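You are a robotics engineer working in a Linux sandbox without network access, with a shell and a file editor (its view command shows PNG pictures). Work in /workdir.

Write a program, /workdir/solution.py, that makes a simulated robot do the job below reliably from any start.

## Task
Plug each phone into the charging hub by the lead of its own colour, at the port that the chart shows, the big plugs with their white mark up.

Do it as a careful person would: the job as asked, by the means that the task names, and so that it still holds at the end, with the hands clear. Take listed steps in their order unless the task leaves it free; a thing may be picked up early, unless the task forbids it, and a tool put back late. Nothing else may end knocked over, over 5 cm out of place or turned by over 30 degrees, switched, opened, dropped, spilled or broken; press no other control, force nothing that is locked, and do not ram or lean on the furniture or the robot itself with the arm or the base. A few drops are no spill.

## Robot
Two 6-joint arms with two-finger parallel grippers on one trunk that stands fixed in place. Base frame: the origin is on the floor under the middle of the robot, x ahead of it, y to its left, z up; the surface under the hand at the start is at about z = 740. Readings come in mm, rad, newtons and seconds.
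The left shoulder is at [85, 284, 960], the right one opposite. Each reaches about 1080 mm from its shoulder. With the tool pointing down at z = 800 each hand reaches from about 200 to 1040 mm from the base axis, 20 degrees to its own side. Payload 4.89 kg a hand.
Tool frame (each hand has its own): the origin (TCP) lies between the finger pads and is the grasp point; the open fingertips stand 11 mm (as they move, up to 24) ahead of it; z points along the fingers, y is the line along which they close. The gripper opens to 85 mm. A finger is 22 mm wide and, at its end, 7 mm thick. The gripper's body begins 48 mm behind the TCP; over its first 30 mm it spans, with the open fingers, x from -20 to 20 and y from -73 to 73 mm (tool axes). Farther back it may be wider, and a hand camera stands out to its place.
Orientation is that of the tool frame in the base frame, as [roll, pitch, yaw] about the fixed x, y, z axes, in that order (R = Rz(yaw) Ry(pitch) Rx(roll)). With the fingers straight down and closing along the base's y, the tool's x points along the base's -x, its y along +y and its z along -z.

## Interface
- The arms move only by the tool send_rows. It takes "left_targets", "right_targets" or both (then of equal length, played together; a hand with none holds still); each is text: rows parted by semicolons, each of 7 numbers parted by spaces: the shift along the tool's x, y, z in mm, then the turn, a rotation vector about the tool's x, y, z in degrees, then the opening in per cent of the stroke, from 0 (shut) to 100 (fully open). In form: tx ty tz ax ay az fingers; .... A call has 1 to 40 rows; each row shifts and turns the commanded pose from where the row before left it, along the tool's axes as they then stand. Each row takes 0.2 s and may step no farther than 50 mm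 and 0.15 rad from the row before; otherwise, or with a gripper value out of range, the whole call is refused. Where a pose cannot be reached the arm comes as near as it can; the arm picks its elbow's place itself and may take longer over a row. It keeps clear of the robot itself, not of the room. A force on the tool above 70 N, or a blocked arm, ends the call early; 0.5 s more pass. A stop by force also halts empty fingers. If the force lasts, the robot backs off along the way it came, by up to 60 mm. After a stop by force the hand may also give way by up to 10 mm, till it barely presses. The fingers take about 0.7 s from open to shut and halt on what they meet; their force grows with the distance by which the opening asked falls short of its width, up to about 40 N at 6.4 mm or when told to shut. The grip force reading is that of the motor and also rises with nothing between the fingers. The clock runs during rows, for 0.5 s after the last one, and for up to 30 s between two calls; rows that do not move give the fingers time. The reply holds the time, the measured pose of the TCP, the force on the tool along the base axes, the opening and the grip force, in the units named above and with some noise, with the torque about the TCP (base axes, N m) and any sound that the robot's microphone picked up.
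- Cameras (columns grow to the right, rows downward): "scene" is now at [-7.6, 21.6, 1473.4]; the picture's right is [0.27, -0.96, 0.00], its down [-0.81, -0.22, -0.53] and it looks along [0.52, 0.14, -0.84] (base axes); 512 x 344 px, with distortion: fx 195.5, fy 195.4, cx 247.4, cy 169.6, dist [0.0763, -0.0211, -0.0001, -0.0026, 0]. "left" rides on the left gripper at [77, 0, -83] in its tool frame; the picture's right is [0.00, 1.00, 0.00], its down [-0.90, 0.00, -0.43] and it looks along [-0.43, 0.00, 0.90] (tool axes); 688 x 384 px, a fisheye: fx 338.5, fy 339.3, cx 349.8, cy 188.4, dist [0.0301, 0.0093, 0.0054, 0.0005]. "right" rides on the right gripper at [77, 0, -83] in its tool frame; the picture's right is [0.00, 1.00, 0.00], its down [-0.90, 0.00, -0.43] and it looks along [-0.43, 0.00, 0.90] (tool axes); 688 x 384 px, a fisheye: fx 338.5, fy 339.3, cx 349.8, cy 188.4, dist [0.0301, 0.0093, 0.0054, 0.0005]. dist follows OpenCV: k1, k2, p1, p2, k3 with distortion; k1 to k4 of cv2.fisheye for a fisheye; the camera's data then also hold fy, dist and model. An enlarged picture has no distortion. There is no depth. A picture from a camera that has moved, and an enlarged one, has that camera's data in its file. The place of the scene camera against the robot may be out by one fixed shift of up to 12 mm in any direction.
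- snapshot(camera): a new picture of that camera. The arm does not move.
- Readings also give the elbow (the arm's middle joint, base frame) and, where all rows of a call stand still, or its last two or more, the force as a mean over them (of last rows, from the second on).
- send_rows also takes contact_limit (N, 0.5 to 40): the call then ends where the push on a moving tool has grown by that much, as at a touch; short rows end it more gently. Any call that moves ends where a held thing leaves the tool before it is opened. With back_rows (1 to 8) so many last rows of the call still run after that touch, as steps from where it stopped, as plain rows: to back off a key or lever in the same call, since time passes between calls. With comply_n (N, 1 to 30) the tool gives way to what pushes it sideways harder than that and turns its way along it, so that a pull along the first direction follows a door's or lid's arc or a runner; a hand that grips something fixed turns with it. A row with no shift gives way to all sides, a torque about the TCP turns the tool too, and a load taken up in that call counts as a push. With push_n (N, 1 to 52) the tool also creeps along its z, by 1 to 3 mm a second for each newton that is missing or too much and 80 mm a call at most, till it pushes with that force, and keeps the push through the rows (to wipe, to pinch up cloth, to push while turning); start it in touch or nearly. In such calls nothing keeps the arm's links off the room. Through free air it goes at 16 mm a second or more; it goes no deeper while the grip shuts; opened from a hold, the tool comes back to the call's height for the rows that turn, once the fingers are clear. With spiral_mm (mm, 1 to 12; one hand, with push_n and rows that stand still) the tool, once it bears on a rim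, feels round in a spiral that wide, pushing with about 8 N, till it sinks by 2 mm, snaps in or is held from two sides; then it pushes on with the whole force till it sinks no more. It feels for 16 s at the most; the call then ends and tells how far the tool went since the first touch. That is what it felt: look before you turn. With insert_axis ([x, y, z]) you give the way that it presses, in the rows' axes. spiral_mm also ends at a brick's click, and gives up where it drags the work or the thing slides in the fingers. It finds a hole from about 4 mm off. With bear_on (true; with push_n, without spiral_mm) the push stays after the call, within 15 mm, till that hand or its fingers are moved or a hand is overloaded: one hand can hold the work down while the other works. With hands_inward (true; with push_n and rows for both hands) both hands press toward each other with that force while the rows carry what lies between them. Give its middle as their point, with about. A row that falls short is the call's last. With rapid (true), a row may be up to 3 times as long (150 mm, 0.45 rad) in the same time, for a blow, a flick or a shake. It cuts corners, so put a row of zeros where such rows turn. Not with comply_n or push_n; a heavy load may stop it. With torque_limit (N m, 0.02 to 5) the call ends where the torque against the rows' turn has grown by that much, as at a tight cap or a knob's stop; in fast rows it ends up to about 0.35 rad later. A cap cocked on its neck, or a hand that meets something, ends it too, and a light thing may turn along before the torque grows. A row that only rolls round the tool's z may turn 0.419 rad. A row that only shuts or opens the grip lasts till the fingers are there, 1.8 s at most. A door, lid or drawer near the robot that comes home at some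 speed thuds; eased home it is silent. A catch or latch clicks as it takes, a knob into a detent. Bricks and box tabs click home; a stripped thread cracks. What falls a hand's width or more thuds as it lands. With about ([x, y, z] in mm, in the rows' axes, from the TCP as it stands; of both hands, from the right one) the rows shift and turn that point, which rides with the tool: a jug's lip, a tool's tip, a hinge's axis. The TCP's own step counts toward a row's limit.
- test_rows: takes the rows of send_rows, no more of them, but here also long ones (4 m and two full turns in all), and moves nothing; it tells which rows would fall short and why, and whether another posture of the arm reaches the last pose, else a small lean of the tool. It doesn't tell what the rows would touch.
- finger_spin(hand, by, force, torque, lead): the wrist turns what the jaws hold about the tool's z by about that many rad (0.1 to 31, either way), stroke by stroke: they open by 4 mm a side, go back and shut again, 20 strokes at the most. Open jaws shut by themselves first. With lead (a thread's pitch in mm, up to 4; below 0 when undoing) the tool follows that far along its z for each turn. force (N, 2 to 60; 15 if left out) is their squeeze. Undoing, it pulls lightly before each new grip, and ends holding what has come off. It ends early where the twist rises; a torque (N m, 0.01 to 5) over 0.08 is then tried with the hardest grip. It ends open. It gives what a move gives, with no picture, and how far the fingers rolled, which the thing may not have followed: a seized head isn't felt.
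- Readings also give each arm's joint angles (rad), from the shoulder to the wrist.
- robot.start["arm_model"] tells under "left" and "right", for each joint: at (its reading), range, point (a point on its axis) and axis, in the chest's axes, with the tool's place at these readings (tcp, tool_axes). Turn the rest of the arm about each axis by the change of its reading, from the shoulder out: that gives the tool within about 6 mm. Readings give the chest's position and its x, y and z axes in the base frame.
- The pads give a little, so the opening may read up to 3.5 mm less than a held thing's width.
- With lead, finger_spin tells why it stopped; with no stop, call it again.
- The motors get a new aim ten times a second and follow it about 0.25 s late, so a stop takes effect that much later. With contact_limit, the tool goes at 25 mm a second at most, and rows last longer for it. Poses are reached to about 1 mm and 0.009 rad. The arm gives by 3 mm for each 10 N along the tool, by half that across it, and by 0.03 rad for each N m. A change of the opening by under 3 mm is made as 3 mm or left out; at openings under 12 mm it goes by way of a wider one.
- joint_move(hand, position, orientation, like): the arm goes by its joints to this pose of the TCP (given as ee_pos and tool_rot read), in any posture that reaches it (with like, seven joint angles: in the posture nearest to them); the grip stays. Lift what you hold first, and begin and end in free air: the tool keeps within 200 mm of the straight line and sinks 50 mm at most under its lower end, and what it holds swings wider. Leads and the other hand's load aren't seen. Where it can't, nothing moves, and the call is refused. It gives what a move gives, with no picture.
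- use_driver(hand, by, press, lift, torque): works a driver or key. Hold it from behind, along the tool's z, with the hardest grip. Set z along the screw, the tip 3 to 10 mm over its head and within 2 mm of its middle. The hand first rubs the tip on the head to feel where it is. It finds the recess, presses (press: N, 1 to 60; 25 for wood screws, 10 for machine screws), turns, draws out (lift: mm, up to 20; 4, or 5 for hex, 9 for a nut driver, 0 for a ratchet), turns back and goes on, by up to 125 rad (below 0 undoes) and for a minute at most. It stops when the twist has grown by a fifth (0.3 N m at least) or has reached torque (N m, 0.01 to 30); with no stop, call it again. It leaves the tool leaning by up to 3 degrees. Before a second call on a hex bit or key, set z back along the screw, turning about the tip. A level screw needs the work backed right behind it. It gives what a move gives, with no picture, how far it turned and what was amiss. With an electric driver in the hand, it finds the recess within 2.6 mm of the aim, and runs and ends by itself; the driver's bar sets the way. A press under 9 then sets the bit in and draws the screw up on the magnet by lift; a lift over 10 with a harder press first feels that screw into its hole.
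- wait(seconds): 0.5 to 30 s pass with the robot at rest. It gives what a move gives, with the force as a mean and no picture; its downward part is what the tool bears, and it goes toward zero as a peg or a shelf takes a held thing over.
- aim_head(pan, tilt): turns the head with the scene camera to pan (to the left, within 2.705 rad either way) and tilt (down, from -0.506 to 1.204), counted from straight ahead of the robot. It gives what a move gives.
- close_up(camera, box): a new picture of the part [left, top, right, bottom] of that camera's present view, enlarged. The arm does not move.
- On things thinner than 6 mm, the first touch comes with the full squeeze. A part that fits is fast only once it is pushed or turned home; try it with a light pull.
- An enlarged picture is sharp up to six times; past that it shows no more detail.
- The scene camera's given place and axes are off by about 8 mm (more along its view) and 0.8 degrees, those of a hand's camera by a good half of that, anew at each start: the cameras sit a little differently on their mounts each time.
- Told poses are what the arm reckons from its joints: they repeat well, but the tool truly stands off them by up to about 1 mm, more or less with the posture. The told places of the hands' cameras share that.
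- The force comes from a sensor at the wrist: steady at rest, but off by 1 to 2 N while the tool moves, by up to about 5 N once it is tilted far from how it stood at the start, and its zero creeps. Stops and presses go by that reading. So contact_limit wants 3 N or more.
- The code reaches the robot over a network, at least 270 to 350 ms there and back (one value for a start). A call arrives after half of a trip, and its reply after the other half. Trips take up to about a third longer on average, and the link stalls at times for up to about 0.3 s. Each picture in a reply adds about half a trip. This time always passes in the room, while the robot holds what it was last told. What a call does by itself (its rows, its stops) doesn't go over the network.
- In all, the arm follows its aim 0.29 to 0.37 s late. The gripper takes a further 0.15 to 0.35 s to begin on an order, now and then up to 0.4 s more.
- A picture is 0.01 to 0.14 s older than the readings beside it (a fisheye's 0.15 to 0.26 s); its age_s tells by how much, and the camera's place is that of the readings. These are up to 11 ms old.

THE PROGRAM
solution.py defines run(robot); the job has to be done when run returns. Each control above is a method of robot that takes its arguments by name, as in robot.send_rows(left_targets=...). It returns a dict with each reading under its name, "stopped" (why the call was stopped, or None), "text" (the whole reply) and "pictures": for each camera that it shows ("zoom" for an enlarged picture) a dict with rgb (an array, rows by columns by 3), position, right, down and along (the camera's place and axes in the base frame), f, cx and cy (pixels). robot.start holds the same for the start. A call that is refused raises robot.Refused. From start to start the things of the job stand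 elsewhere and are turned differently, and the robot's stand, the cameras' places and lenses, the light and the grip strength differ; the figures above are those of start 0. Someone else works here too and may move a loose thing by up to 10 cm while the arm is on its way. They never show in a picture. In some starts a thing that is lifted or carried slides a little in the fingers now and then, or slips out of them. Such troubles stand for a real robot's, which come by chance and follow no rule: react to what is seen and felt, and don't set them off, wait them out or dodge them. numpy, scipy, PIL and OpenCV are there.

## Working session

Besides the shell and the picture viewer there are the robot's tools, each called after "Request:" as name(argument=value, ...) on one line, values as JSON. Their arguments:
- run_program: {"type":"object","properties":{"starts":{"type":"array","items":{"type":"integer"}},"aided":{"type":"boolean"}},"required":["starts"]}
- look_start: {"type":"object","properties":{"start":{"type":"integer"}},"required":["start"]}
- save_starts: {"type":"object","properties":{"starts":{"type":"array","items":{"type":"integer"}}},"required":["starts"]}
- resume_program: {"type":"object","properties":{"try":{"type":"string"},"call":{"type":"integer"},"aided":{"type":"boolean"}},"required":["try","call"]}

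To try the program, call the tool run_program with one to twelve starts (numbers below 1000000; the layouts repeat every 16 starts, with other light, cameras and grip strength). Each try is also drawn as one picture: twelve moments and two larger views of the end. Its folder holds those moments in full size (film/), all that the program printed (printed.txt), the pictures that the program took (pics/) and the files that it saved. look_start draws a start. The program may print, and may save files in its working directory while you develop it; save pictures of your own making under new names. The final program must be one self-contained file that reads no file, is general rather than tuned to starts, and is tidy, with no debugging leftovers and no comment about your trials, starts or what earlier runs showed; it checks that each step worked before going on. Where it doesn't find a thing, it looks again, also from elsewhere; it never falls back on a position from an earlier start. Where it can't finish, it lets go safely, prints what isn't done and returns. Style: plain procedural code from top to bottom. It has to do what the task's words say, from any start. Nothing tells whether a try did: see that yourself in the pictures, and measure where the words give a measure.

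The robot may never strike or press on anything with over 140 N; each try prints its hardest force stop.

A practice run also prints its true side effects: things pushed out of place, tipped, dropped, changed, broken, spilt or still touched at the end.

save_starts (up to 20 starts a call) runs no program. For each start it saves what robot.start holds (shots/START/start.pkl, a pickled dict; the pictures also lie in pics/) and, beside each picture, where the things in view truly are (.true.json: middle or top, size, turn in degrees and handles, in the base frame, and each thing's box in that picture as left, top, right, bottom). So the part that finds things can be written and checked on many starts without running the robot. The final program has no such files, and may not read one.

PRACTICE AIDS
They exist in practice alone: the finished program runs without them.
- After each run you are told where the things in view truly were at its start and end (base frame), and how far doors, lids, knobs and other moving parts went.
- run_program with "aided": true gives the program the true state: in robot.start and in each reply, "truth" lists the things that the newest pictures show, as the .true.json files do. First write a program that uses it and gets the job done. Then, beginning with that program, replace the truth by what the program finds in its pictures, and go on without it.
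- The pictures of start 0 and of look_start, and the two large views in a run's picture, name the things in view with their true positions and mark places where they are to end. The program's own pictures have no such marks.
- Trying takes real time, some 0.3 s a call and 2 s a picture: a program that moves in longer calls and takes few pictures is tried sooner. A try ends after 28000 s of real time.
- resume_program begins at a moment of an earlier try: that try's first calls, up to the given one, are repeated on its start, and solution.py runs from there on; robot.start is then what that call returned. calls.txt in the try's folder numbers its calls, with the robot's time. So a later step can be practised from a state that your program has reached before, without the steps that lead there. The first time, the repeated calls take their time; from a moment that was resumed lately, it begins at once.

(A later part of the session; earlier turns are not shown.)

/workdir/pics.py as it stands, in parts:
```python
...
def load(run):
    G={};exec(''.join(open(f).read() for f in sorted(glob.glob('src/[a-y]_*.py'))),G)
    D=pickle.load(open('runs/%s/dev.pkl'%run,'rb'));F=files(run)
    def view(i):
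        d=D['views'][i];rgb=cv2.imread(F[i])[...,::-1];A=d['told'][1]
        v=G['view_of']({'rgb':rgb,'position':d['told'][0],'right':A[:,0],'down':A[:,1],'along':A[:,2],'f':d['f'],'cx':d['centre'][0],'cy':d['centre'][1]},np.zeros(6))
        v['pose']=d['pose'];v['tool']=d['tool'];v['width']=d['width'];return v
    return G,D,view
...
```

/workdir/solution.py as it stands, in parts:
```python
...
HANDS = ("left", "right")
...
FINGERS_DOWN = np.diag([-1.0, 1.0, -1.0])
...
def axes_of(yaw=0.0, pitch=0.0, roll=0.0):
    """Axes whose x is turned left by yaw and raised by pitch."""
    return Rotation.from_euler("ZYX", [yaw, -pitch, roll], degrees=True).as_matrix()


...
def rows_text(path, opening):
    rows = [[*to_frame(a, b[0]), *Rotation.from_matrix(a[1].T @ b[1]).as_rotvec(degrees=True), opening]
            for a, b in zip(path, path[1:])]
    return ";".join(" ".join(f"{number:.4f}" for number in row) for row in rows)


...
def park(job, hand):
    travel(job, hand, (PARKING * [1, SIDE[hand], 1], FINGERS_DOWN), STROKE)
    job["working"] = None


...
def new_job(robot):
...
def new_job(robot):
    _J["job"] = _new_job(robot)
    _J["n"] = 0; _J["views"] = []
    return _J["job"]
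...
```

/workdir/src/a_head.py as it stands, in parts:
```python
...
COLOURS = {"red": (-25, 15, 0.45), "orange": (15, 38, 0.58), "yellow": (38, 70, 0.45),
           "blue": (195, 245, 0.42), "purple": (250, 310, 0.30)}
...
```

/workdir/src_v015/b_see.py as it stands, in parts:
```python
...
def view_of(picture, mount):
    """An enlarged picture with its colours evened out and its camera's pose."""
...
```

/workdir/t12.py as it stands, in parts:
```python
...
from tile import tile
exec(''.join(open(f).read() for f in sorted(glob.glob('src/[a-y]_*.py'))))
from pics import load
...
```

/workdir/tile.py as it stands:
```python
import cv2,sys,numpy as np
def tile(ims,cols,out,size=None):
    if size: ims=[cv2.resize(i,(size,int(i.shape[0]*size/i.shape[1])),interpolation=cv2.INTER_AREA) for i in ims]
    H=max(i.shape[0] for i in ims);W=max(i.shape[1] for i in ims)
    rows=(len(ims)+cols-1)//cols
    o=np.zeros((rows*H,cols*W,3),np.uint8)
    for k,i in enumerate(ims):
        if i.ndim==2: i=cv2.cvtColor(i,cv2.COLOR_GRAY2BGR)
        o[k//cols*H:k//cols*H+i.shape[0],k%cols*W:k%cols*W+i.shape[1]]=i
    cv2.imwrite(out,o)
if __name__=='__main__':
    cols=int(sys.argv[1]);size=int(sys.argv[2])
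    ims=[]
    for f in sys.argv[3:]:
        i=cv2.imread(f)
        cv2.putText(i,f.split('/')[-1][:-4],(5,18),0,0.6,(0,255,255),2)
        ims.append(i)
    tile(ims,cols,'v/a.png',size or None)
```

View /workdir/v/a.png

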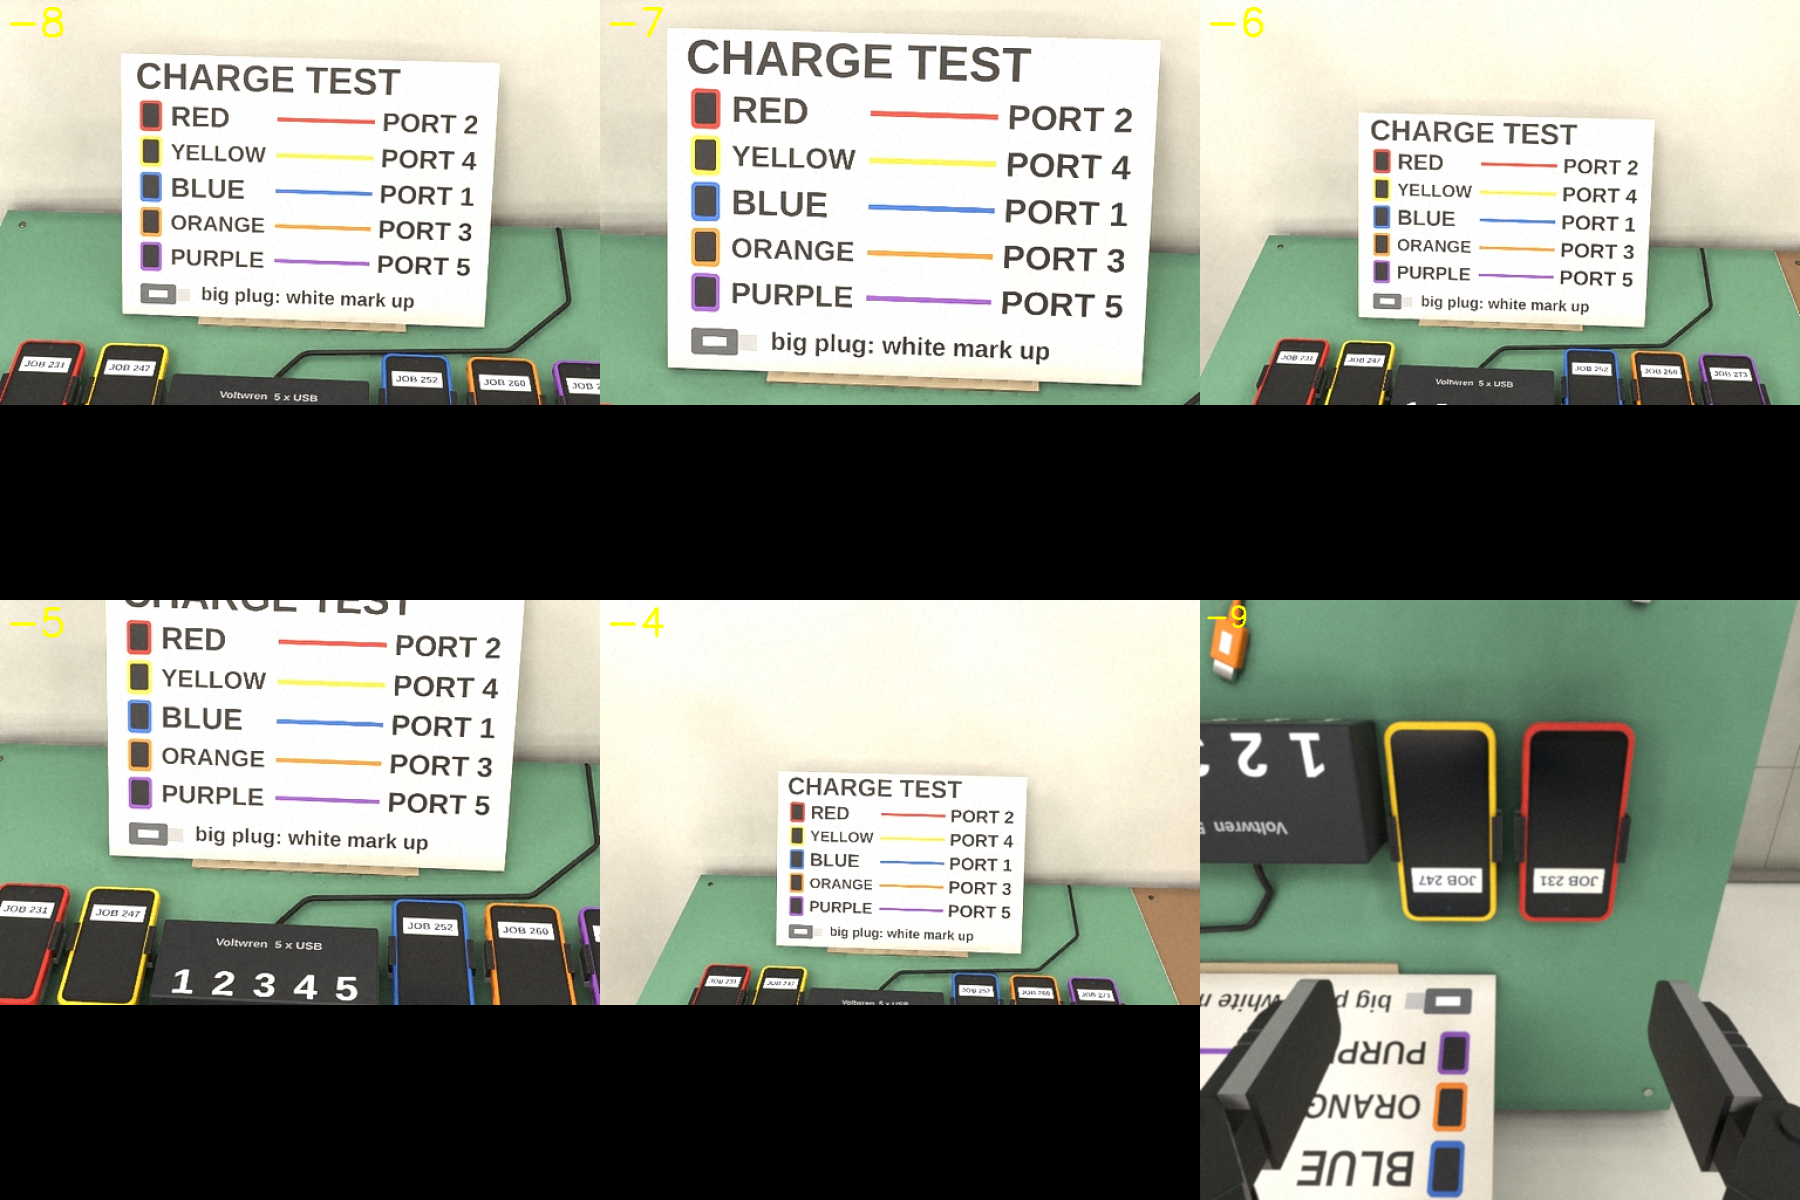

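```bash
cd /workdir && for s in 17 22 24 29 31; do grep -B9 "RESULT mid0 FAIL" runs/017_start$s/dev.txt >/dev/null; python3 - <<E
import re
L=open('runs/017_start$s/dev.txt').read().splitlines()
for i,l in enumerate(L):
    if 'RESULT mid0 FAIL' in l:
        j=max(k for k in range(i) if 'choose_hold' in L[k])
        print('== $s',l[:60])
        for x in L[j-3:j+8]:
            if 'survey' in x: break
            if ' pic ' in x and 0: continue
            print(re.sub(' +',' ',x)[:200])
E
done
```

```text
== 17  430.7 RESULT mid0 FAIL map 4 blue 1 no grip got [-184.    7
 386.9 RESULT small0 OK map 3 blue -1 b=2 t=0 expect <[-181.1 -8.7 4. ] [-29.5 -0. 0. ]> got [-186. 8. 2. -53. -1. -180.]
 386.9 can_reach (left) -> True
 392.6 pic 54
 392.6 choose_hold ((blue cord)) -> {pose:<[-305.5 182. 0.3] [62.3 -0. 0. ]>, opening:14.00, depth:3.31, width:None, turn:0, back:29, ready:False, clutter:0.00, back_out:50}
 392.6 can_reach (left) -> True
 398.6 pic 55
 403.4 mv l [-305.3 181.7 23.3] err [ 0.2 -0.2 2.5] F [0.3 0.2 1.3] w 13.7 3.5 stopped in row 6 (left hand): limit 
 407.7 mv l [-305.4 181.9 24.4] err F [0.8 0.3 0.4] w 1.3 None 
 415.1 grip (left (blue cord)) -> None
 418.7 pic 56
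 418.7 pic 57
== 17  559.0 RESULT mid0 FAIL map 6 yellow 1 no grip got [-188. -3
 534.8 can_reach (left) -> False
 534.8 can_reach (right) -> False
 541.0 pic 75
 541.0 choose_hold ((yellow cord)) -> {pose:<[-309.7 -250.6 2. ] [98. -0. 0.]>, opening:14.00, depth:5.04, width:None, turn:0, back:53, ready:False, clutter:0.00, back_out:50}
 541.0 can_reach (right) -> False
 541.0 grip (right (yellow cord)) -> None
 546.6 pic 76
 546.6 pic 77
 546.6 pic 78
== 22  229.2 RESULT mid0 FAIL map 2 blue -1 no grip got [-237. -13
 185.9 RESULT small0 FAIL map 1 blue -1 b=2 t=0 expect <[-213.9 -252.9 4. ] [-59.8 -0. 0. ]> got [-237. -134. 5. -92. -2. 0.]
 185.9 can_reach (left) -> True
 191.1 pic 33
 191.1 choose_hold ((blue cord)) -> {pose:<[-291.6 -9.9 3.1] [97.3 -0. 0. ]>, opening:14.00, depth:6.11, width:None, turn:0, back:57, ready:False, clutter:0.00, back_out:50}
 191.1 can_reach (left) -> True
 196.8 pic 34
 201.5 mv l [-290.7 -9.8 27.9] err [0.9 0.1 7.1] F [0.1 0.3 1.6] w 14.0 3.5 stopped in row 6 (left hand): limit 
 205.8 mv l [-290.6 -9.7 28.2] err F [-0.2 0.3 1.1] w 0.0 None 
 212.6 grip (left (blue cord)) -> None
 217.2 pic 35
 217.2 pic 36
== 22  362.6 RESULT mid0 FAIL map 4 blue 1 no hold got [-224. -132
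 340.6 RESULT small50 OK map 3 blue -1 b=2 t=0 expect <[-213.9 -252.9 4. ] [-59.8 -0. 0. ]> got [-224. -132. 4. -58. -0. -179.]
 340.6 can_reach (left) -> True
 346.1 pic 54
 346.1 choose_hold ((blue cord)) -> None
 351.0 pic 55
 351.0 pic 56
 351.0 pic 57
== 22  681.6 RESULT mid0 FAIL map 8 yellow 1 no hold got [-238. -1
 659.8 RESULT small50 FAIL map 7 yellow -1 b=2 t=0 expect <[-213.9 -252.9 4. ] [-59.8 -0. 0. ]> got [-238. -173. 7. -59. 1. -148.]
 659.8 can_reach (left) -> True
 665.7 pic 95
 665.7 choose_hold ((yellow cord)) -> None
 669.5 pic 96
 669.5 pic 97
 669.5 pic 98
== 24  127.9 RESULT mid0 FAIL map 1 blue -1 no grip got [-37. 277.
 93.1 inspect (left blue) -> (big <[-36.6 276.5 4. ] [-13.6 -0. -0.1]> {..})
 93.1 can_reach (right) -> True
 105.2 pic 22
 105.2 choose_hold ((blue cord)) -> {pose:<[-226.2 278.5 2. ] [50.2 -0. 0. ]>, opening:14.00, depth:4.98, width:None, turn:0, back:29, ready:False, clutter:0.00, back_out:50}
 105.2 can_reach (right) -> False
 105.2 grip (right (blue cord)) -> None
 111.2 pic 23
 111.2 pic 24
 111.2 pic 25
== 24  449.5 RESULT mid0 FAIL map 5 yellow -1 no grip got [ -65. -
 416.7 inspect (right yellow) -> (big <[ -65. -289.7 5.2] [4. 0.3 0.2]> {..})
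 416.7 can_reach (left) -> True
 428.5 pic 60
 428.5 choose_hold ((yellow cord)) -> {pose:<[-245.5 -336.6 3.2] [-96.2 -0. 0. ]>, opening:14.00, depth:6.18, width:None, turn:0, back:29, ready:False, clutter:0.00, back_out:50}
 428.5 can_reach (left) -> False
 428.5 grip (left (yellow cord)) -> None
 433.3 pic 61
 433.3 pic 62
 433.3 pic 63
== 24  566.8 RESULT mid0 FAIL map 7 yellow 1 no hold got [-204. -3
 546.1 can_reach (left) -> False
 546.1 can_reach (right) -> False
 552.3 pic 77
 552.3 choose_hold ((yellow cord)) -> None
 554.1 pic 78
 554.1 pic 79
 554.1 pic 80
== 29  126.4 RESULT mid0 FAIL map 1 blue -1 no grip got [-90. 173.
 93.0 inspect (left blue) -> (big <[-90.4 172.5 2.4] [-3.9 0.1 0.4]> {..})
 93.0 can_reach (right) -> True
 104.6 pic 23
 104.6 choose_hold ((blue cord)) -> {pose:<[-256.6 178. 0.4] [12.9 -0. 0. ]>, opening:14.00, depth:3.38, width:None, turn:0, back:29, ready:False, clutter:0.00, back_out:50}
 104.6 can_reach (right) -> False
 104.6 grip (right (blue cord)) -> None
 110.0 pic 24
 110.0 pic 25
 110.0 pic 26
== 29  464.8 RESULT mid0 FAIL map 5 yellow -1 no grip got [ -51. -
 432.6 inspect (right yellow) -> (big <[ -50.8 -282.6 5.4] [-12.9 -0. 0.3]> {..})
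 432.6 can_reach (left) -> True
 444.0 pic 64
 444.0 choose_hold ((yellow cord)) -> {pose:<[-238.1 -276.7 3.4] [61.2 -0. 0. ]>, opening:14.00, depth:6.44, width:None, turn:0, back:29, ready:False, clutter:0.00, back_out:50}
 444.0 can_reach (left) -> False
 444.0 grip (left (yellow cord)) -> None
 448.5 pic 65
 448.5 pic 66
 448.5 pic 67
== 29  581.2 RESULT mid0 FAIL map 7 yellow 1 no grip got [-160. -3
 559.7 RESULT small0 OK map 6 yellow -1 b=2 t=0 expect <[-157.1 -320.7 4. ] [-29.8 -0. 0. ]> got [-160. -314. 4. -51. -1. -178.]
 559.7 can_reach (left) -> True
 564.9 pic 81
 564.9 choose_hold ((yellow cord)) -> {pose:<[-256.7 -227.6 1.6] [135.5 -0. 0. ]>, opening:14.00, depth:4.64, width:None, turn:0, back:97, ready:False, clutter:1.85, back_out:50}
 564.9 can_reach (left) -> False
 564.9 grip (left (yellow cord)) -> None
 569.1 pic 82
 569.1 pic 83
 569.1 pic 84
== 31  312.9 RESULT mid0 FAIL map 3 blue 1 no hold got [-237.  188
 291.4 can_reach (left) -> False
 291.4 can_reach (right) -> True
 297.0 pic 43
 297.0 choose_hold ((blue cord)) -> None
 300.6 pic 44
 300.6 pic 45
 300.6 pic 46
== 31  622.4 RESULT mid0 FAIL map 7 yellow -1 no hold got [-216.  
 602.1 can_reach (left) -> False
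 602.1 can_reach (right) -> True
 606.7 pic 84
 606.7 choose_hold ((yellow cord)) -> None
 610.3 pic 85
 610.3 pic 86
 610.3 pic 87
```

```bash
cd /workdir && cat > x4.py <<'E'

# ================= experiment: reach
def run(robot):
    import re
    job = new_job(robot)
    for hand in HANDS:
        park(job, hand)
    hand = "right"
    texts = []
    for z in (764, 1205):
      for yaw in (-120, -90, -45, 0, 45, 90, 120):
        out = []
        for y in range(-500, 501, 50):
            axes = axes_of(yaw) @ FINGERS_DOWN
            path = [job["aim"][hand], (np.array([450., y, max(z, 900)]), FINGERS_DOWN)] + [(np.array([x, y, z], float), axes) for x in range(450, 170, -10)]
            t = robot.test_rows(right_targets=rows_text(path, 100))["text"]
            texts.append((z, yaw, y, t))
    _pickle.dump(texts, open("reach.pkl", "wb"))
E
cat src/[a-z]_*.py x4.py > solution.py; grep -h "mv . .* w [0-9]\.[0-9] None" runs/01[67]_*/dev.txt | awk '{for(i=1;i<=NF;i++) if($i=="w") printf "%s ", $(i+1)}'
```

```text
7.9 5.7 6.5 2.1 5.1 8.0 3.2 5.5 3.2 5.3 0.0 6.0 2.5 8.1 8.1 2.4 3.2 3.2 1.6 1.3 2.9 2.9 0.0 2.8 2.0 3.2 2.7 2.4 2.7 5.6 
```

Request:
run_program(starts=[30], aided=true)

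```text
start 30: the program ran to its end; ended at 112 s after 296 calls; force stops 0; side effects: none; picture: runs/018_start30/film.png
truly, at the start (base frame, mm): red lead middle [317.0, 214.0, 742.0]; big red plug middle [434.0, 187.0, 744.0], turned -125.0 degrees; small red plug middle [382.0, 113.0, 744.0], turned -125.0 degrees; yellow lead middle [371.0, -309.0, 742.0]; big yellow plug middle [488.0, -282.0, 744.0], turned -99.0 degrees; small yellow plug middle [474.0, -371.0, 744.0], turned -99.0 degrees; blue lead middle [319.0, 305.0, 744.0]; big blue plug middle [439.0, 330.0, 744.0], turned -96.0 degrees; small blue plug middle [419.0, 257.0, 744.0], turned -92.0 degrees; orange lead middle [361.0, 59.0, 742.0]; big orange plug middle [484.0, 61.0, 744.0], turned -116.0 degrees; small orange plug middle [445.0, -20.0, 744.0], turned -116.0 degrees; purple lead middle [317.0, -145.0, 742.0]; big purple plug middle [429.0, -102.0, 744.0], turned -91.0 degrees; small purple plug middle [427.0, -192.0, 744.0], turned -91.0 degrees
truly, at the end (base frame, mm): red lead middle [317.0, 214.0, 742.0]; big red plug middle [434.0, 187.0, 744.0], turned -125.0 degrees; small red plug middle [382.0, 113.0, 744.0], turned -125.0 degrees; yellow lead middle [371.0, -309.0, 742.0]; big yellow plug middle [488.0, -282.0, 744.0], turned -99.0 degrees; small yellow plug middle [474.0, -371.0, 744.0], turned -99.0 degrees; blue lead middle [319.0, 305.0, 744.0]; big blue plug middle [439.0, 330.0, 744.0], turned -96.0 degrees; small blue plug middle [419.0, 257.0, 744.0], turned -92.0 degrees; orange lead middle [361.0, 59.0, 742.0]; big orange plug middle [484.0, 61.0, 744.0], turned -116.0 degrees; small orange plug middle [445.0, -20.0, 744.0],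 turned -116.0 degrees; purple lead middle [317.0, -145.0, 742.0]; big purple plug middle [429.0, -102.0, 744.0], turned -91.0 degrees; small purple plug middle [427.0, -192.0, 744.0], turned -91.0 degrees; boxed phone middle [385.0, -617.0, 748.0], turned 0.0 degrees
```

```bash
cd /workdir && python3 - <<'E'
import pickle,re
T=pickle.load(open('runs/018_start30/reach.pkl','rb'))
seen=set()
for z,yaw,y,t in T:
    k=re.sub(r'[-\d.]+','#',t)[:150]
    if k not in seen and len(seen)<8: seen.add(k); print(z,yaw,y,t[:600].replace('\n',' | '),'\n')
E
```

```text
764 -120 -500 right hand would fall short: row 16, 17, 18, 19, 20, 21, 22, 23, 24, 25, 26, 27, 28, 29 (row 16: the arm would meet the robot's body; short by 13.0 mm and 0.0 rad; no clear posture reaches the last pose from here) 

764 -120 -450 right hand would fall short: row 15, 16, 17, 18, 19, 20, 21, 22, 23, 24, 25, 26, 27, 28, 29 (row 15: the arm would meet the robot's body; short by 13.0 mm and 0.0 rad; no clear posture reaches the last pose from here) 

764 -120 -400 right hand would fall short: row 14, 15, 16, 17, 18, 19, 20, 21, 22, 23, 24, 25, 26, 27, 28, 29 (row 14: the arm would meet the robot's body; short by 4.0 mm and 0.0 rad; no clear posture reaches the last pose from here) 

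764 -120 -300 right hand would fall short: row 17, 18, 19, 20, 21, 22, 23, 24, 25, 26, 27, 28, 29 (row 17: the arm would meet the robot's body; short by 8.0 mm and 0.0 rad; no clear posture reaches the last pose from here) 

764 -120 -250 right hand would fall short: row 20, 21, 22, 23, 24, 25, 26, 27, 28, 29 (row 20: the arm would meet the robot's body; short by 5.0 mm and 0.0 rad; no clear posture reaches the last pose from here) 

764 -120 -200 right hand would fall short: row 25, 26, 27, 28, 29 (row 25: the arm would meet the robot's body; short by 12.0 mm and 0.0 rad; no clear posture reaches the last pose from here) 

764 -120 100 right hand would fall short: row 23, 24, 25, 26, 27, 28, 29 (row 23: joint 6 at its end (1 is at the shoulder); short by 10.0 mm and 0.017 rad; no clear posture reaches the last pose from here) 

764 -120 150 right hand would fall short: row 20, 21, 22, 23, 24, 25, 26, 27, 28, 29 (row 20: joint 6 at its end (1 is at the shoulder); short by 12.0 mm and 0.017 rad; no clear posture reaches the last pose from here) 
```

```bash
cd /workdir && python3 - <<'E'
import pickle,re
T=pickle.load(open('runs/018_start30/reach.pkl','rb'))
R={}
for z,yaw,y,t in T:
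    m=re.search(r'fall short: row ([\d, ]+) \(row \d+: (.*?);',t)
    if not m: v='   ok'
    else:
        rows=[int(x) for x in m[1].split(',')]; r=rows[0]
        why='B' if 'body' in m[2] else re.search(r'joint (\d)',m[2])[1] if 'joint' in m[2] else '?'
        v='%4d%s'%(450-10*(r-3),why)
    R.setdefault((z,yaw),[]).append(v)
print('            '+''.join('%5d'%y for y in range(-500,501,50)))
for k,v in R.items(): print('%5d %5d '%k+''.join(v))
E
```

```text
             -500 -450 -400 -350 -300 -250 -200 -150 -100  -50    0   50  100  150  200  250  300  350  400  450  500
  764  -120  320B 330B 340B 330B 310B 280B 230B 230B 230B 230B 230B 230B 2506 2806 3106 3406 3706 4106 4406 4703 4703
  764   -90  320B 330B 340B 330B 310B 280B 240B 240B 240B 240B 240B 240B 240B 240B 240B 250? 270? 290? 310? 4703 4703
  764   -45  320B 330B 340B 330B 310B 280B 230B 230B 230B 230B 230B 230B 230B 230B 230B 250? 270? 290? 310? 4703 4703
  764     0  320B 330B 340B 330B 310B 280B 230B   ok   ok   ok   ok   ok   ok   ok 210? 250? 270? 290? 310? 4703 4703
  764    45  320B 330B 340B 330B 310B 280B 230B 230B 230B 230B 230B 230B 230B 230B 230B 250? 270? 290? 310? 4703 4703
  764    90  320B 330B 340B 330B 310B 280B 240B 240B 240B 240B 240B 240B 240B 240B 240B 250? 270? 290? 310? 4703 4703
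  764   120  320B 330B 340B 330B 310B 280B 230B 230B 230B 230B 230B 230B 230B 230B 230B 250? 270? 290? 310? 4703 4703
 1205  -120    ok 190? 220B 190B   ok   ok   ok   ok   ok   ok   ok 2206 2506 2806 3106 4703 4703 4703 4703 4703 4703
 1205   -90    ok 190? 220B 190B   ok   ok   ok   ok   ok   ok   ok   ok   ok   ok 200? 4703 4703 4703 4703 4703 4703
 1205   -45    ok 190? 220B 190B   ok   ok   ok   ok   ok   ok   ok   ok 200? 220? 200? 4703 4703 4703 4703 4703 4703
 1205     0    ok 190? 220B 190B   ok   ok   ok   ok   ok   ok   ok   ok   ok 220? 240? 4703 4703 4703 4703 4703 4703
 1205    45    ok 190? 220B 190B   ok   ok   ok   ok   ok   ok   ok   ok   ok 190? 190? 4703 4703 4703 4703 4703 4703
 1205    90  2006 2006 220B 190B   ok   ok   ok   ok   ok   ok   ok   ok   ok   ok 200? 4703 4703 4703 4703 4703 4703
 1205   120  2806 2406 220B 190B   ok   ok   ok   ok   ok   ok   ok   ok   ok   ok 190? 4703 4703 4703 4703 4703 4703
```

Request:
save_starts(starts=[30,32,33,34,35,36,37,38,39,40,41,42,43,44,45,46,47,48,49,50])

```text
shots/30: start.pkl, pics/000_scene.true.json, pics/000_right.true.json, pics/000_left.true.json
shots/32: start.pkl, pics/000_scene.true.json, pics/000_right.true.json, pics/000_left.true.json
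shots/33: start.pkl, pics/000_scene.true.json, pics/000_right.true.json, pics/000_left.true.json
shots/34: start.pkl, pics/000_scene.true.json, pics/000_right.true.json, pics/000_left.true.json
shots/35: start.pkl, pics/000_scene.true.json, pics/000_right.true.json, pics/000_left.true.json
shots/36: start.pkl, pics/000_scene.true.json, pics/000_right.true.json, pics/000_left.true.json
shots/37: start.pkl, pics/000_scene.true.json, pics/000_right.true.json, pics/000_left.true.json
shots/38: start.pkl, pics/000_scene.true.json, pics/000_right.true.json, pics/000_left.true.json
shots/39: start.pkl, pics/000_scene.true.json, pics/000_right.true.json, pics/000_left.true.json
shots/40: start.pkl, pics/000_scene.true.json, pics/000_right.true.json, pics/000_left.true.json
shots/41: start.pkl, pics/000_scene.true.json, pics/000_right.true.json, pics/000_left.true.json
shots/42: start.pkl, pics/000_scene.true.json, pics/000_right.true.json, pics/000_left.true.json
shots/43: start.pkl, pics/000_scene.true.json, pics/000_right.true.json, pics/000_left.true.json
shots/44: start.pkl, pics/000_scene.true.json, pics/000_right.true.json, pics/000_left.true.json
shots/45: start.pkl, pics/000_scene.true.json, pics/000_right.true.json, pics/000_left.true.json
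shots/46: start.pkl, pics/000_scene.true.json, pics/000_right.true.json, pics/000_left.true.json
shots/47: start.pkl, pics/000_scene.true.json, pics/000_right.true.json, pics/000_left.true.json
shots/48: start.pkl, pics/000_scene.true.json, pics/000_right.true.json, pics/000_left.true.json
shots/49: start.pkl, pics/000_scene.true.json, pics/000_right.true.json, pics/000_left.true.json
shots/50: start.pkl, pics/000_scene.true.json, pics/000_right.true.json, pics/000_left.true.json
```

Request:
save_starts(starts=[51,52,53,54,55,56,57,58,59,60,61,62,63,64,65,66,67,68,69,70])

```text
shots/51: start.pkl, pics/000_scene.true.json, pics/000_right.true.json, pics/000_left.true.json
shots/52: start.pkl, pics/000_scene.true.json, pics/000_right.true.json, pics/000_left.true.json
shots/53: start.pkl, pics/000_scene.true.json, pics/000_right.true.json, pics/000_left.true.json
shots/54: start.pkl, pics/000_scene.true.json, pics/000_right.true.json, pics/000_left.true.json
shots/55: start.pkl, pics/000_scene.true.json, pics/000_right.true.json, pics/000_left.true.json
shots/56: start.pkl, pics/000_scene.true.json, pics/000_right.true.json, pics/000_left.true.json
shots/57: start.pkl, pics/000_scene.true.json, pics/000_right.true.json, pics/000_left.true.json
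shots/58: start.pkl, pics/000_scene.true.json, pics/000_right.true.json, pics/000_left.true.json
shots/59: start.pkl, pics/000_scene.true.json, pics/000_right.true.json, pics/000_left.true.json
shots/60: start.pkl, pics/000_scene.true.json, pics/000_right.true.json, pics/000_left.true.json
shots/61: start.pkl, pics/000_scene.true.json, pics/000_right.true.json, pics/000_left.true.json
shots/62: start.pkl, pics/000_scene.true.json, pics/000_right.true.json, pics/000_left.true.json
shots/63: start.pkl, pics/000_scene.true.json, pics/000_right.true.json, pics/000_left.true.json
shots/64: start.pkl, pics/000_scene.true.json, pics/000_right.true.json, pics/000_left.true.json
shots/65: start.pkl, pics/000_scene.true.json, pics/000_right.true.json, pics/000_left.true.json
shots/66: start.pkl, pics/000_scene.true.json, pics/000_right.true.json, pics/000_left.true.json
shots/67: start.pkl, pics/000_scene.true.json, pics/000_right.true.json, pics/000_left.true.json
shots/68: start.pkl, pics/000_scene.true.json, pics/000_right.true.json, pics/000_left.true.json
shots/69: start.pkl, pics/000_scene.true.json, pics/000_right.true.json, pics/000_left.true.json
shots/70: start.pkl, pics/000_scene.true.json, pics/000_right.true.json, pics/000_left.true.json
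```

Request:
save_starts(starts=[71,72,73,74,75,76,77,78,79,80,81,82,83,84,85,86,87,88,89,90])

```text
shots/71: start.pkl, pics/000_scene.true.json, pics/000_right.true.json, pics/000_left.true.json
shots/72: start.pkl, pics/000_scene.true.json, pics/000_right.true.json, pics/000_left.true.json
shots/73: start.pkl, pics/000_scene.true.json, pics/000_right.true.json, pics/000_left.true.json
shots/74: start.pkl, pics/000_scene.true.json, pics/000_right.true.json, pics/000_left.true.json
shots/75: start.pkl, pics/000_scene.true.json, pics/000_right.true.json, pics/000_left.true.json
shots/76: start.pkl, pics/000_scene.true.json, pics/000_right.true.json, pics/000_left.true.json
shots/77: start.pkl, pics/000_scene.true.json, pics/000_right.true.json, pics/000_left.true.json
shots/78: start.pkl, pics/000_scene.true.json, pics/000_right.true.json, pics/000_left.true.json
shots/79: start.pkl, pics/000_scene.true.json, pics/000_right.true.json, pics/000_left.true.json
shots/80: start.pkl, pics/000_scene.true.json, pics/000_right.true.json, pics/000_left.true.json
shots/81: start.pkl, pics/000_scene.true.json, pics/000_right.true.json, pics/000_left.true.json
shots/82: start.pkl, pics/000_scene.true.json, pics/000_right.true.json, pics/000_left.true.json
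shots/83: start.pkl, pics/000_scene.true.json, pics/000_right.true.json, pics/000_left.true.json
shots/84: start.pkl, pics/000_scene.true.json, pics/000_right.true.json, pics/000_left.true.json
shots/85: start.pkl, pics/000_scene.true.json, pics/000_right.true.json, pics/000_left.true.json
shots/86: start.pkl, pics/000_scene.true.json, pics/000_right.true.json, pics/000_left.true.json
shots/87: start.pkl, pics/000_scene.true.json, pics/000_right.true.json, pics/000_left.true.json
shots/88: start.pkl, pics/000_scene.true.json, pics/000_right.true.json, pics/000_left.true.json
shots/89: start.pkl, pics/000_scene.true.json, pics/000_right.true.json, pics/000_left.true.json
shots/90: start.pkl, pics/000_scene.true.json, pics/000_right.true.json, pics/000_left.true.json
```

```bash
cd /workdir && cat col.py; ls shots/30 shots/30/pics; head -c 900 shots/30/pics/000_left.true.json
```

```text
import pickle,cv2,numpy as np,glob
np.set_printoptions(precision=2,suppress=True,linewidth=170)
def hs(im):
    h=cv2.cvtColor(im.astype(np.float32)/255,cv2.COLOR_RGB2HSV);return h
rows=[]
def one(im,name):
    h=hs(im);H,S,V=h[...,0],h[...,1],h[...,2]
    mat=(H>100)&(H<175)&(S>.15)&(V>.15)
    m=np.median(im[mat],0)
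    out=f'{name} mat {m/m[1]} {m[1]:.0f} h{np.median(H[mat]):.0f} s{np.median(S[mat]):.2f} |'
    for n,a,b,s in(('r',-25,14,.55),('o',14,38,.68),('y',38,70,.55),('b',195,245,.45),('p',250,310,.35),('brown',10,45,-1)):
        HH=np.where(H>330,H-360,H)
        k=(HH>a)&(HH<b)&(V>.25)&((S>s) if s>0 else (S>.35)&(S<.65))
        k=cv2.erode(k.astype(np.uint8),np.ones((3,3) if s>0 else (15,15)))>0
        if k.sum()>10: out+=f' {n} {np.percentile(HH[k],5):.0f}..{np.percentile(HH[k],95):.0f} s{np.median(S[k]):.2f}'
    print(out)
for i in range(16):
    s=pickle.load(open(f'shots/{i}/start.pkl','rb'))
    for c in ('left','right'): one(s['pictures'][c]['rgb'],f'{i}{c[0]}')
for f in sorted(glob.glob('runs/006*/log.pkl')):
    L=pickle.load(open(f,'rb'))
    for k in (1,3,7): one(L[k]['rgb'],f[9:15]+L[k]['cam'][0])
shots/30:
pics
start.pkl

shots/30/pics:
000_left.json
000_left.png
000_left.true.json
000_right.json
000_right.png
000_right.true.json
000_scene.json
000_scene.png
000_scene.true.json
{"time_s": 0.0, "things": [{"name": "red lead", "centre": [317.0, 214.0, 742.0], "corners": [[248.0, 222.0, 742.0], [368.0, 124.0, 744.0], [418.0, 198.0, 744.0], [284.0, 275.0, 742.0]], "top_z": 745.0, "box": [260, -155, 414, -14]}, {"name": "big red plug", "centre": [434.0, 187.0, 744.0], "size": [17.0, 9.0, 44.0], "yaw": -125.0, "tilt": 90, "foot_top_z": [740.0, 749.0], "box": [307, -20, 335, 16]}, {"name": "small red plug", "centre": [382.0, 113.0, 744.0], "size": [13.0, 8.0, 40.0], "yaw": -125.0, "tilt": 90, "foot_top_z": [740.0, 748.0], "box": [244, -58, 269, -25]}, {"name": "yellow lead", "centre": [371.0, -309.0, 742.0], "corners": [[303.0, -328.0, 742.0], [456.0, -368.0, 744.0], [468.0, -279.0, 744.0], [315.0, -269.0, 742.0]], "top_z": 745.0, "box": [-34, -61, 59, 85]}, {"name":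 "big yellow plug", "centre": [488.0, -282.0, 744.0], "size": [17.0, 9.0, 44.0], "yaw": -99.0, "tilt": 
```

```bash
cd /workdir && cat > col2.py <<'E'
import pickle,cv2,numpy as np,glob,json
exec(''.join(open(f).read() for f in sorted(glob.glob('src/[a-y]_*.py'))))
from tile import tile
S={c:[] for c in COLOURS}; mats=[]; crops=[]
for d in sorted(glob.glob('shots/*'),key=lambda d:int(d[6:])):
    s=pickle.load(open(d+'/start.pkl','rb'))
    for cam in HANDS:
        v=view_of(s['pictures'][cam],np.zeros(6)); raw=s['pictures'][cam]['rgb']/255
        m=np.median(raw[v['mat']>0],0); mats.append((d[6:]+cam[0],m[1],m[0]/m[1],m[2]/m[1],v['mat'].mean()))
        H,Sa,V=cv2.split(cv2.cvtColor(cv2.GaussianBlur(v['rgb'],(0,0),.7),cv2.COLOR_RGB2HSV));H=np.where(H>330,H-360,H)
        for t in json.load(open(d+'/pics/000_%s.true.json'%cam))['things']:
            w=t['name'].split()
            if w[0]!='small': continue
            l,tp,r,b=t['box']
            if l<5 or tp<5 or r>683 or b>379: continue
            x,y=(l+r)//2,(tp+b)//2
            sl=np.s_[y-8:y+9,x-8:x+9]
            ch=(Sa*V)[sl]; k=ch>np.percentile(ch,60)
            S[w[1]].append((d[6:]+cam[0],np.median(H[sl][k]),np.median(Sa[sl][k]),np.median(V[sl][k])))
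np.set_printoptions(precision=2,suppress=True,linewidth=170)
print('mat',np.percentile([m[1:] for m in mats],[0,5,50,95,100],axis=0).T)
for c,r in S.items():
    a=np.array([x[1:] for x in r]); print(c,len(r),COLOURS[c]); print(np.percentile(a,[0,3,10,50,90,97,100],axis=0).T, [r[i][0] for i in (a[:,0].argmin(),a[:,0].argmax(),a[:,1].argmin())])
o=sorted(mats,key=lambda m:m[1]);print([(m[0],round(m[1],2)) for m in o[:6]+o[-6:]])
ims=[]
for m in o[:3]+o[-3:]+sorted(mats,key=lambda m:m[2]/m[3])[:3]+sorted(mats,key=lambda m:m[2]/m[3])[-3:]:
    i=cv2.imread('shots/%s/pics/000_%s.png'%(m[0][:-1],{'l':'left','r':'right'}[m[0][-1]]));cv2.putText(i,m[0],(5,30),0,1,(0,255,255),2);ims.append(i)
tile(ims,3,'v/a.png',600)
E
python3 col2.py
```

```text
Traceback (most recent call last):
  File "/workdir/col2.py", line 14, in <module>
    l,tp,r,b=t['box']
             ~^^^^^^^
KeyError: 'box'
```

View /workdir/v/a.png

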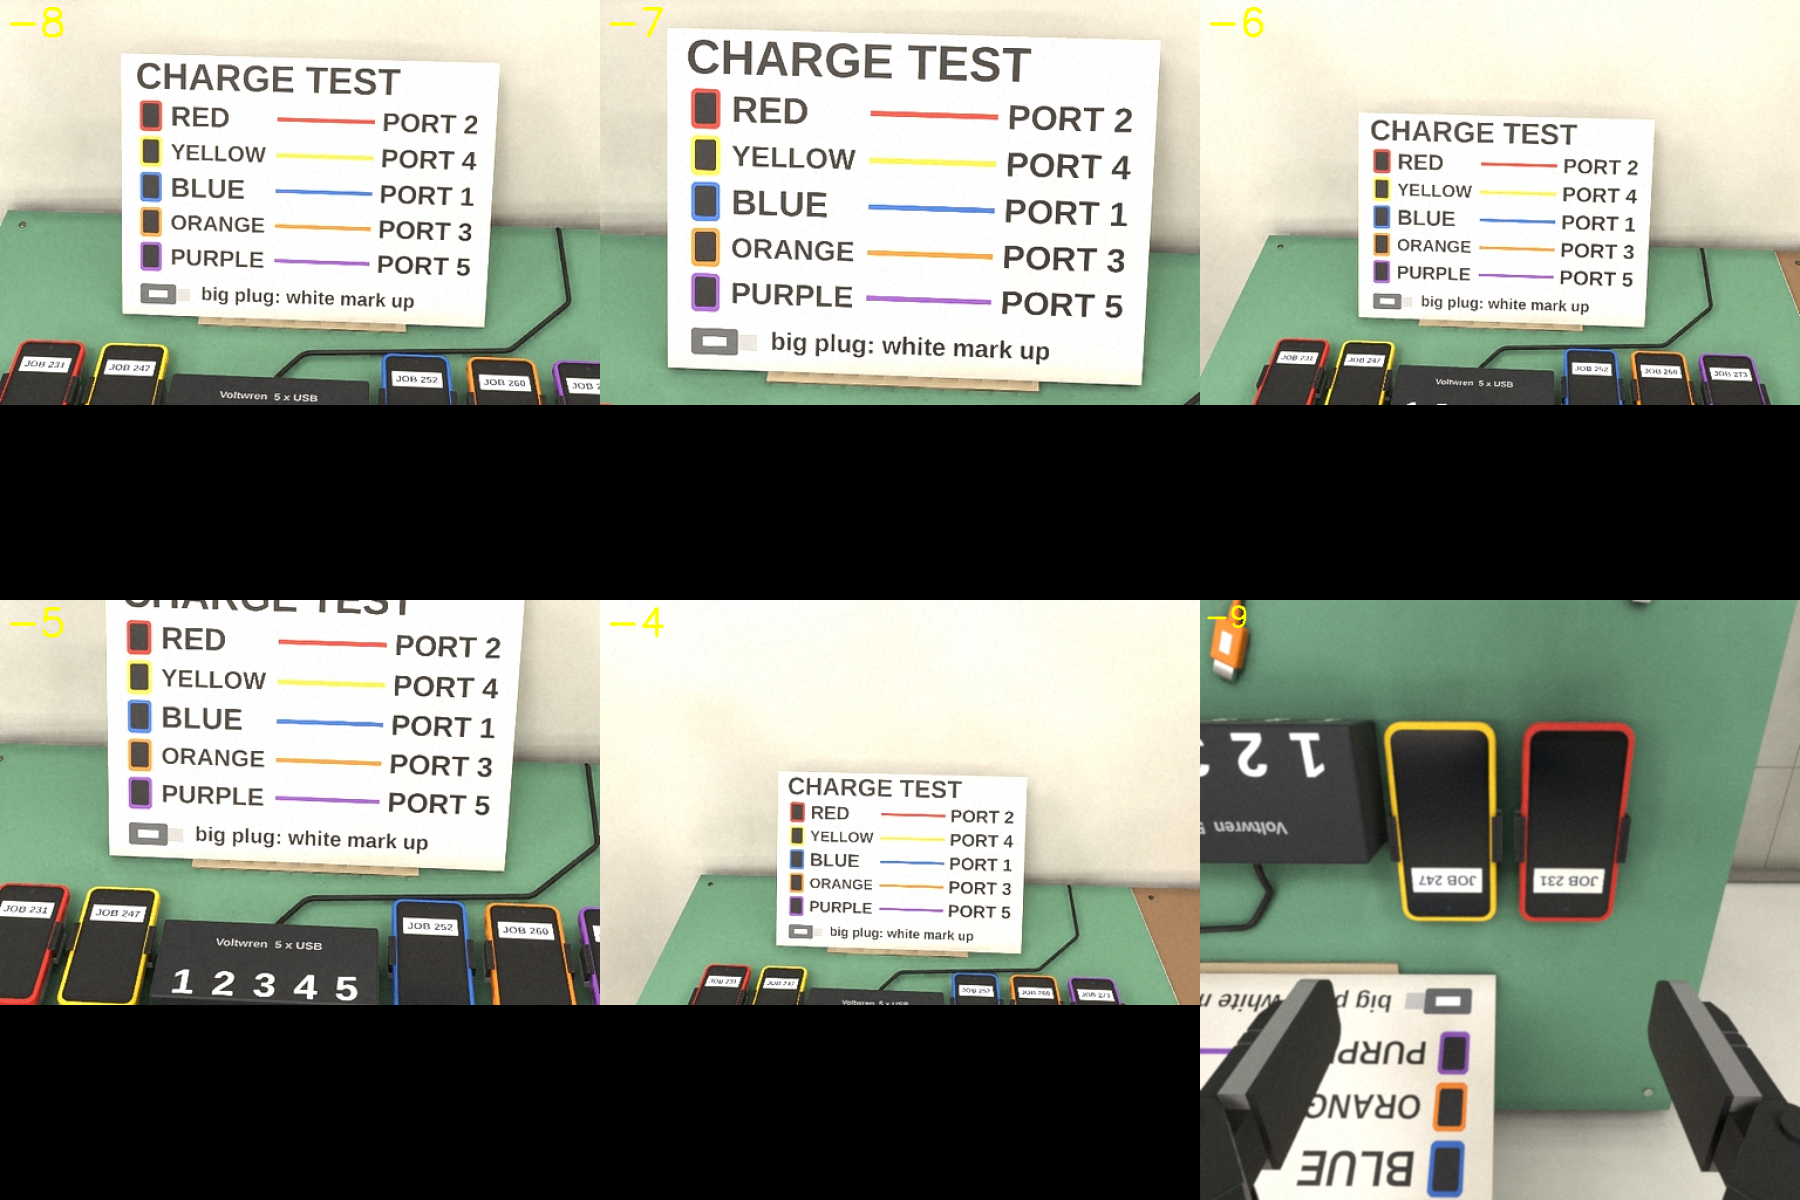

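```bash
cd /workdir && sed -i "s/if w\[0\]!='small': continue/if w[0]!='small' or 'box' not in t: continue/" col2.py && python3 col2.py
```

```text
mat [[0.42 0.46 0.57 0.68 0.76]
 [0.64 0.67 0.71 0.75 0.8 ]
 [0.73 0.75 0.8  0.85 0.88]
 [0.19 0.22 0.33 0.4  0.43]]
red 58 (-25, 15, 0.45)
[[3.17 3.22 3.25 3.94 4.77 5.4  5.63]
 [0.61 0.64 0.67 0.71 0.73 0.74 0.75]
 [0.63 0.66 0.7  0.82 0.91 0.97 1.  ]] ['60l', '85r', '38l']
orange 89 (15, 38, 0.58)
[[26.36 26.94 27.55 29.79 34.57 37.7  48.03]
 [ 0.46  0.59  0.63  0.71  0.79  0.81  0.82]
 [ 0.71  0.78  0.85  0.93  0.99  1.01  1.02]] ['76r', '85l', '85l']
yellow 43 (38, 70, 0.45)
[[46.43 47.27 47.49 50.68 58.29 61.33 66.33]
 [ 0.52  0.55  0.63  0.72  0.79  0.8   0.81]
 [ 0.66  0.71  0.74  0.9   0.97  0.99  1.01]] ['43r', '3l', '47l']
blue 71 (195, 245, 0.42)
[[213.55 214.64 215.32 217.01 218.19 219.   219.31]
 [  0.66   0.66   0.67   0.69   0.7    0.71   0.73]
 [  0.5    0.53   0.55   0.73   0.84   0.93   0.99]] ['85r', '43l', '47l']
purple 66 (250, 310, 0.3)
[[264.89 266.29 268.55 271.42 273.59 274.01 274.74]
 [  0.44   0.44   0.48   0.51   0.53   0.54   0.55]
 [  0.51   0.54   0.6    0.71   0.83   0.86   0.9 ]] ['55l', '12r', '2l']
[('68l', np.float64(0.42)), ('43l', np.float64(0.44)), ('43r', np.float64(0.44)), ('2l', np.float64(0.44)), ('69r', np.float64(0.44)), ('50l', np.float64(0.45)), ('74r', np.float64(0.69)), ('47l', np.float64(0.69)), ('41r', np.float64(0.71)), ('54l', np.float64(0.71)), ('85l', np.float64(0.73)), ('80l', np.float64(0.76))]
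```

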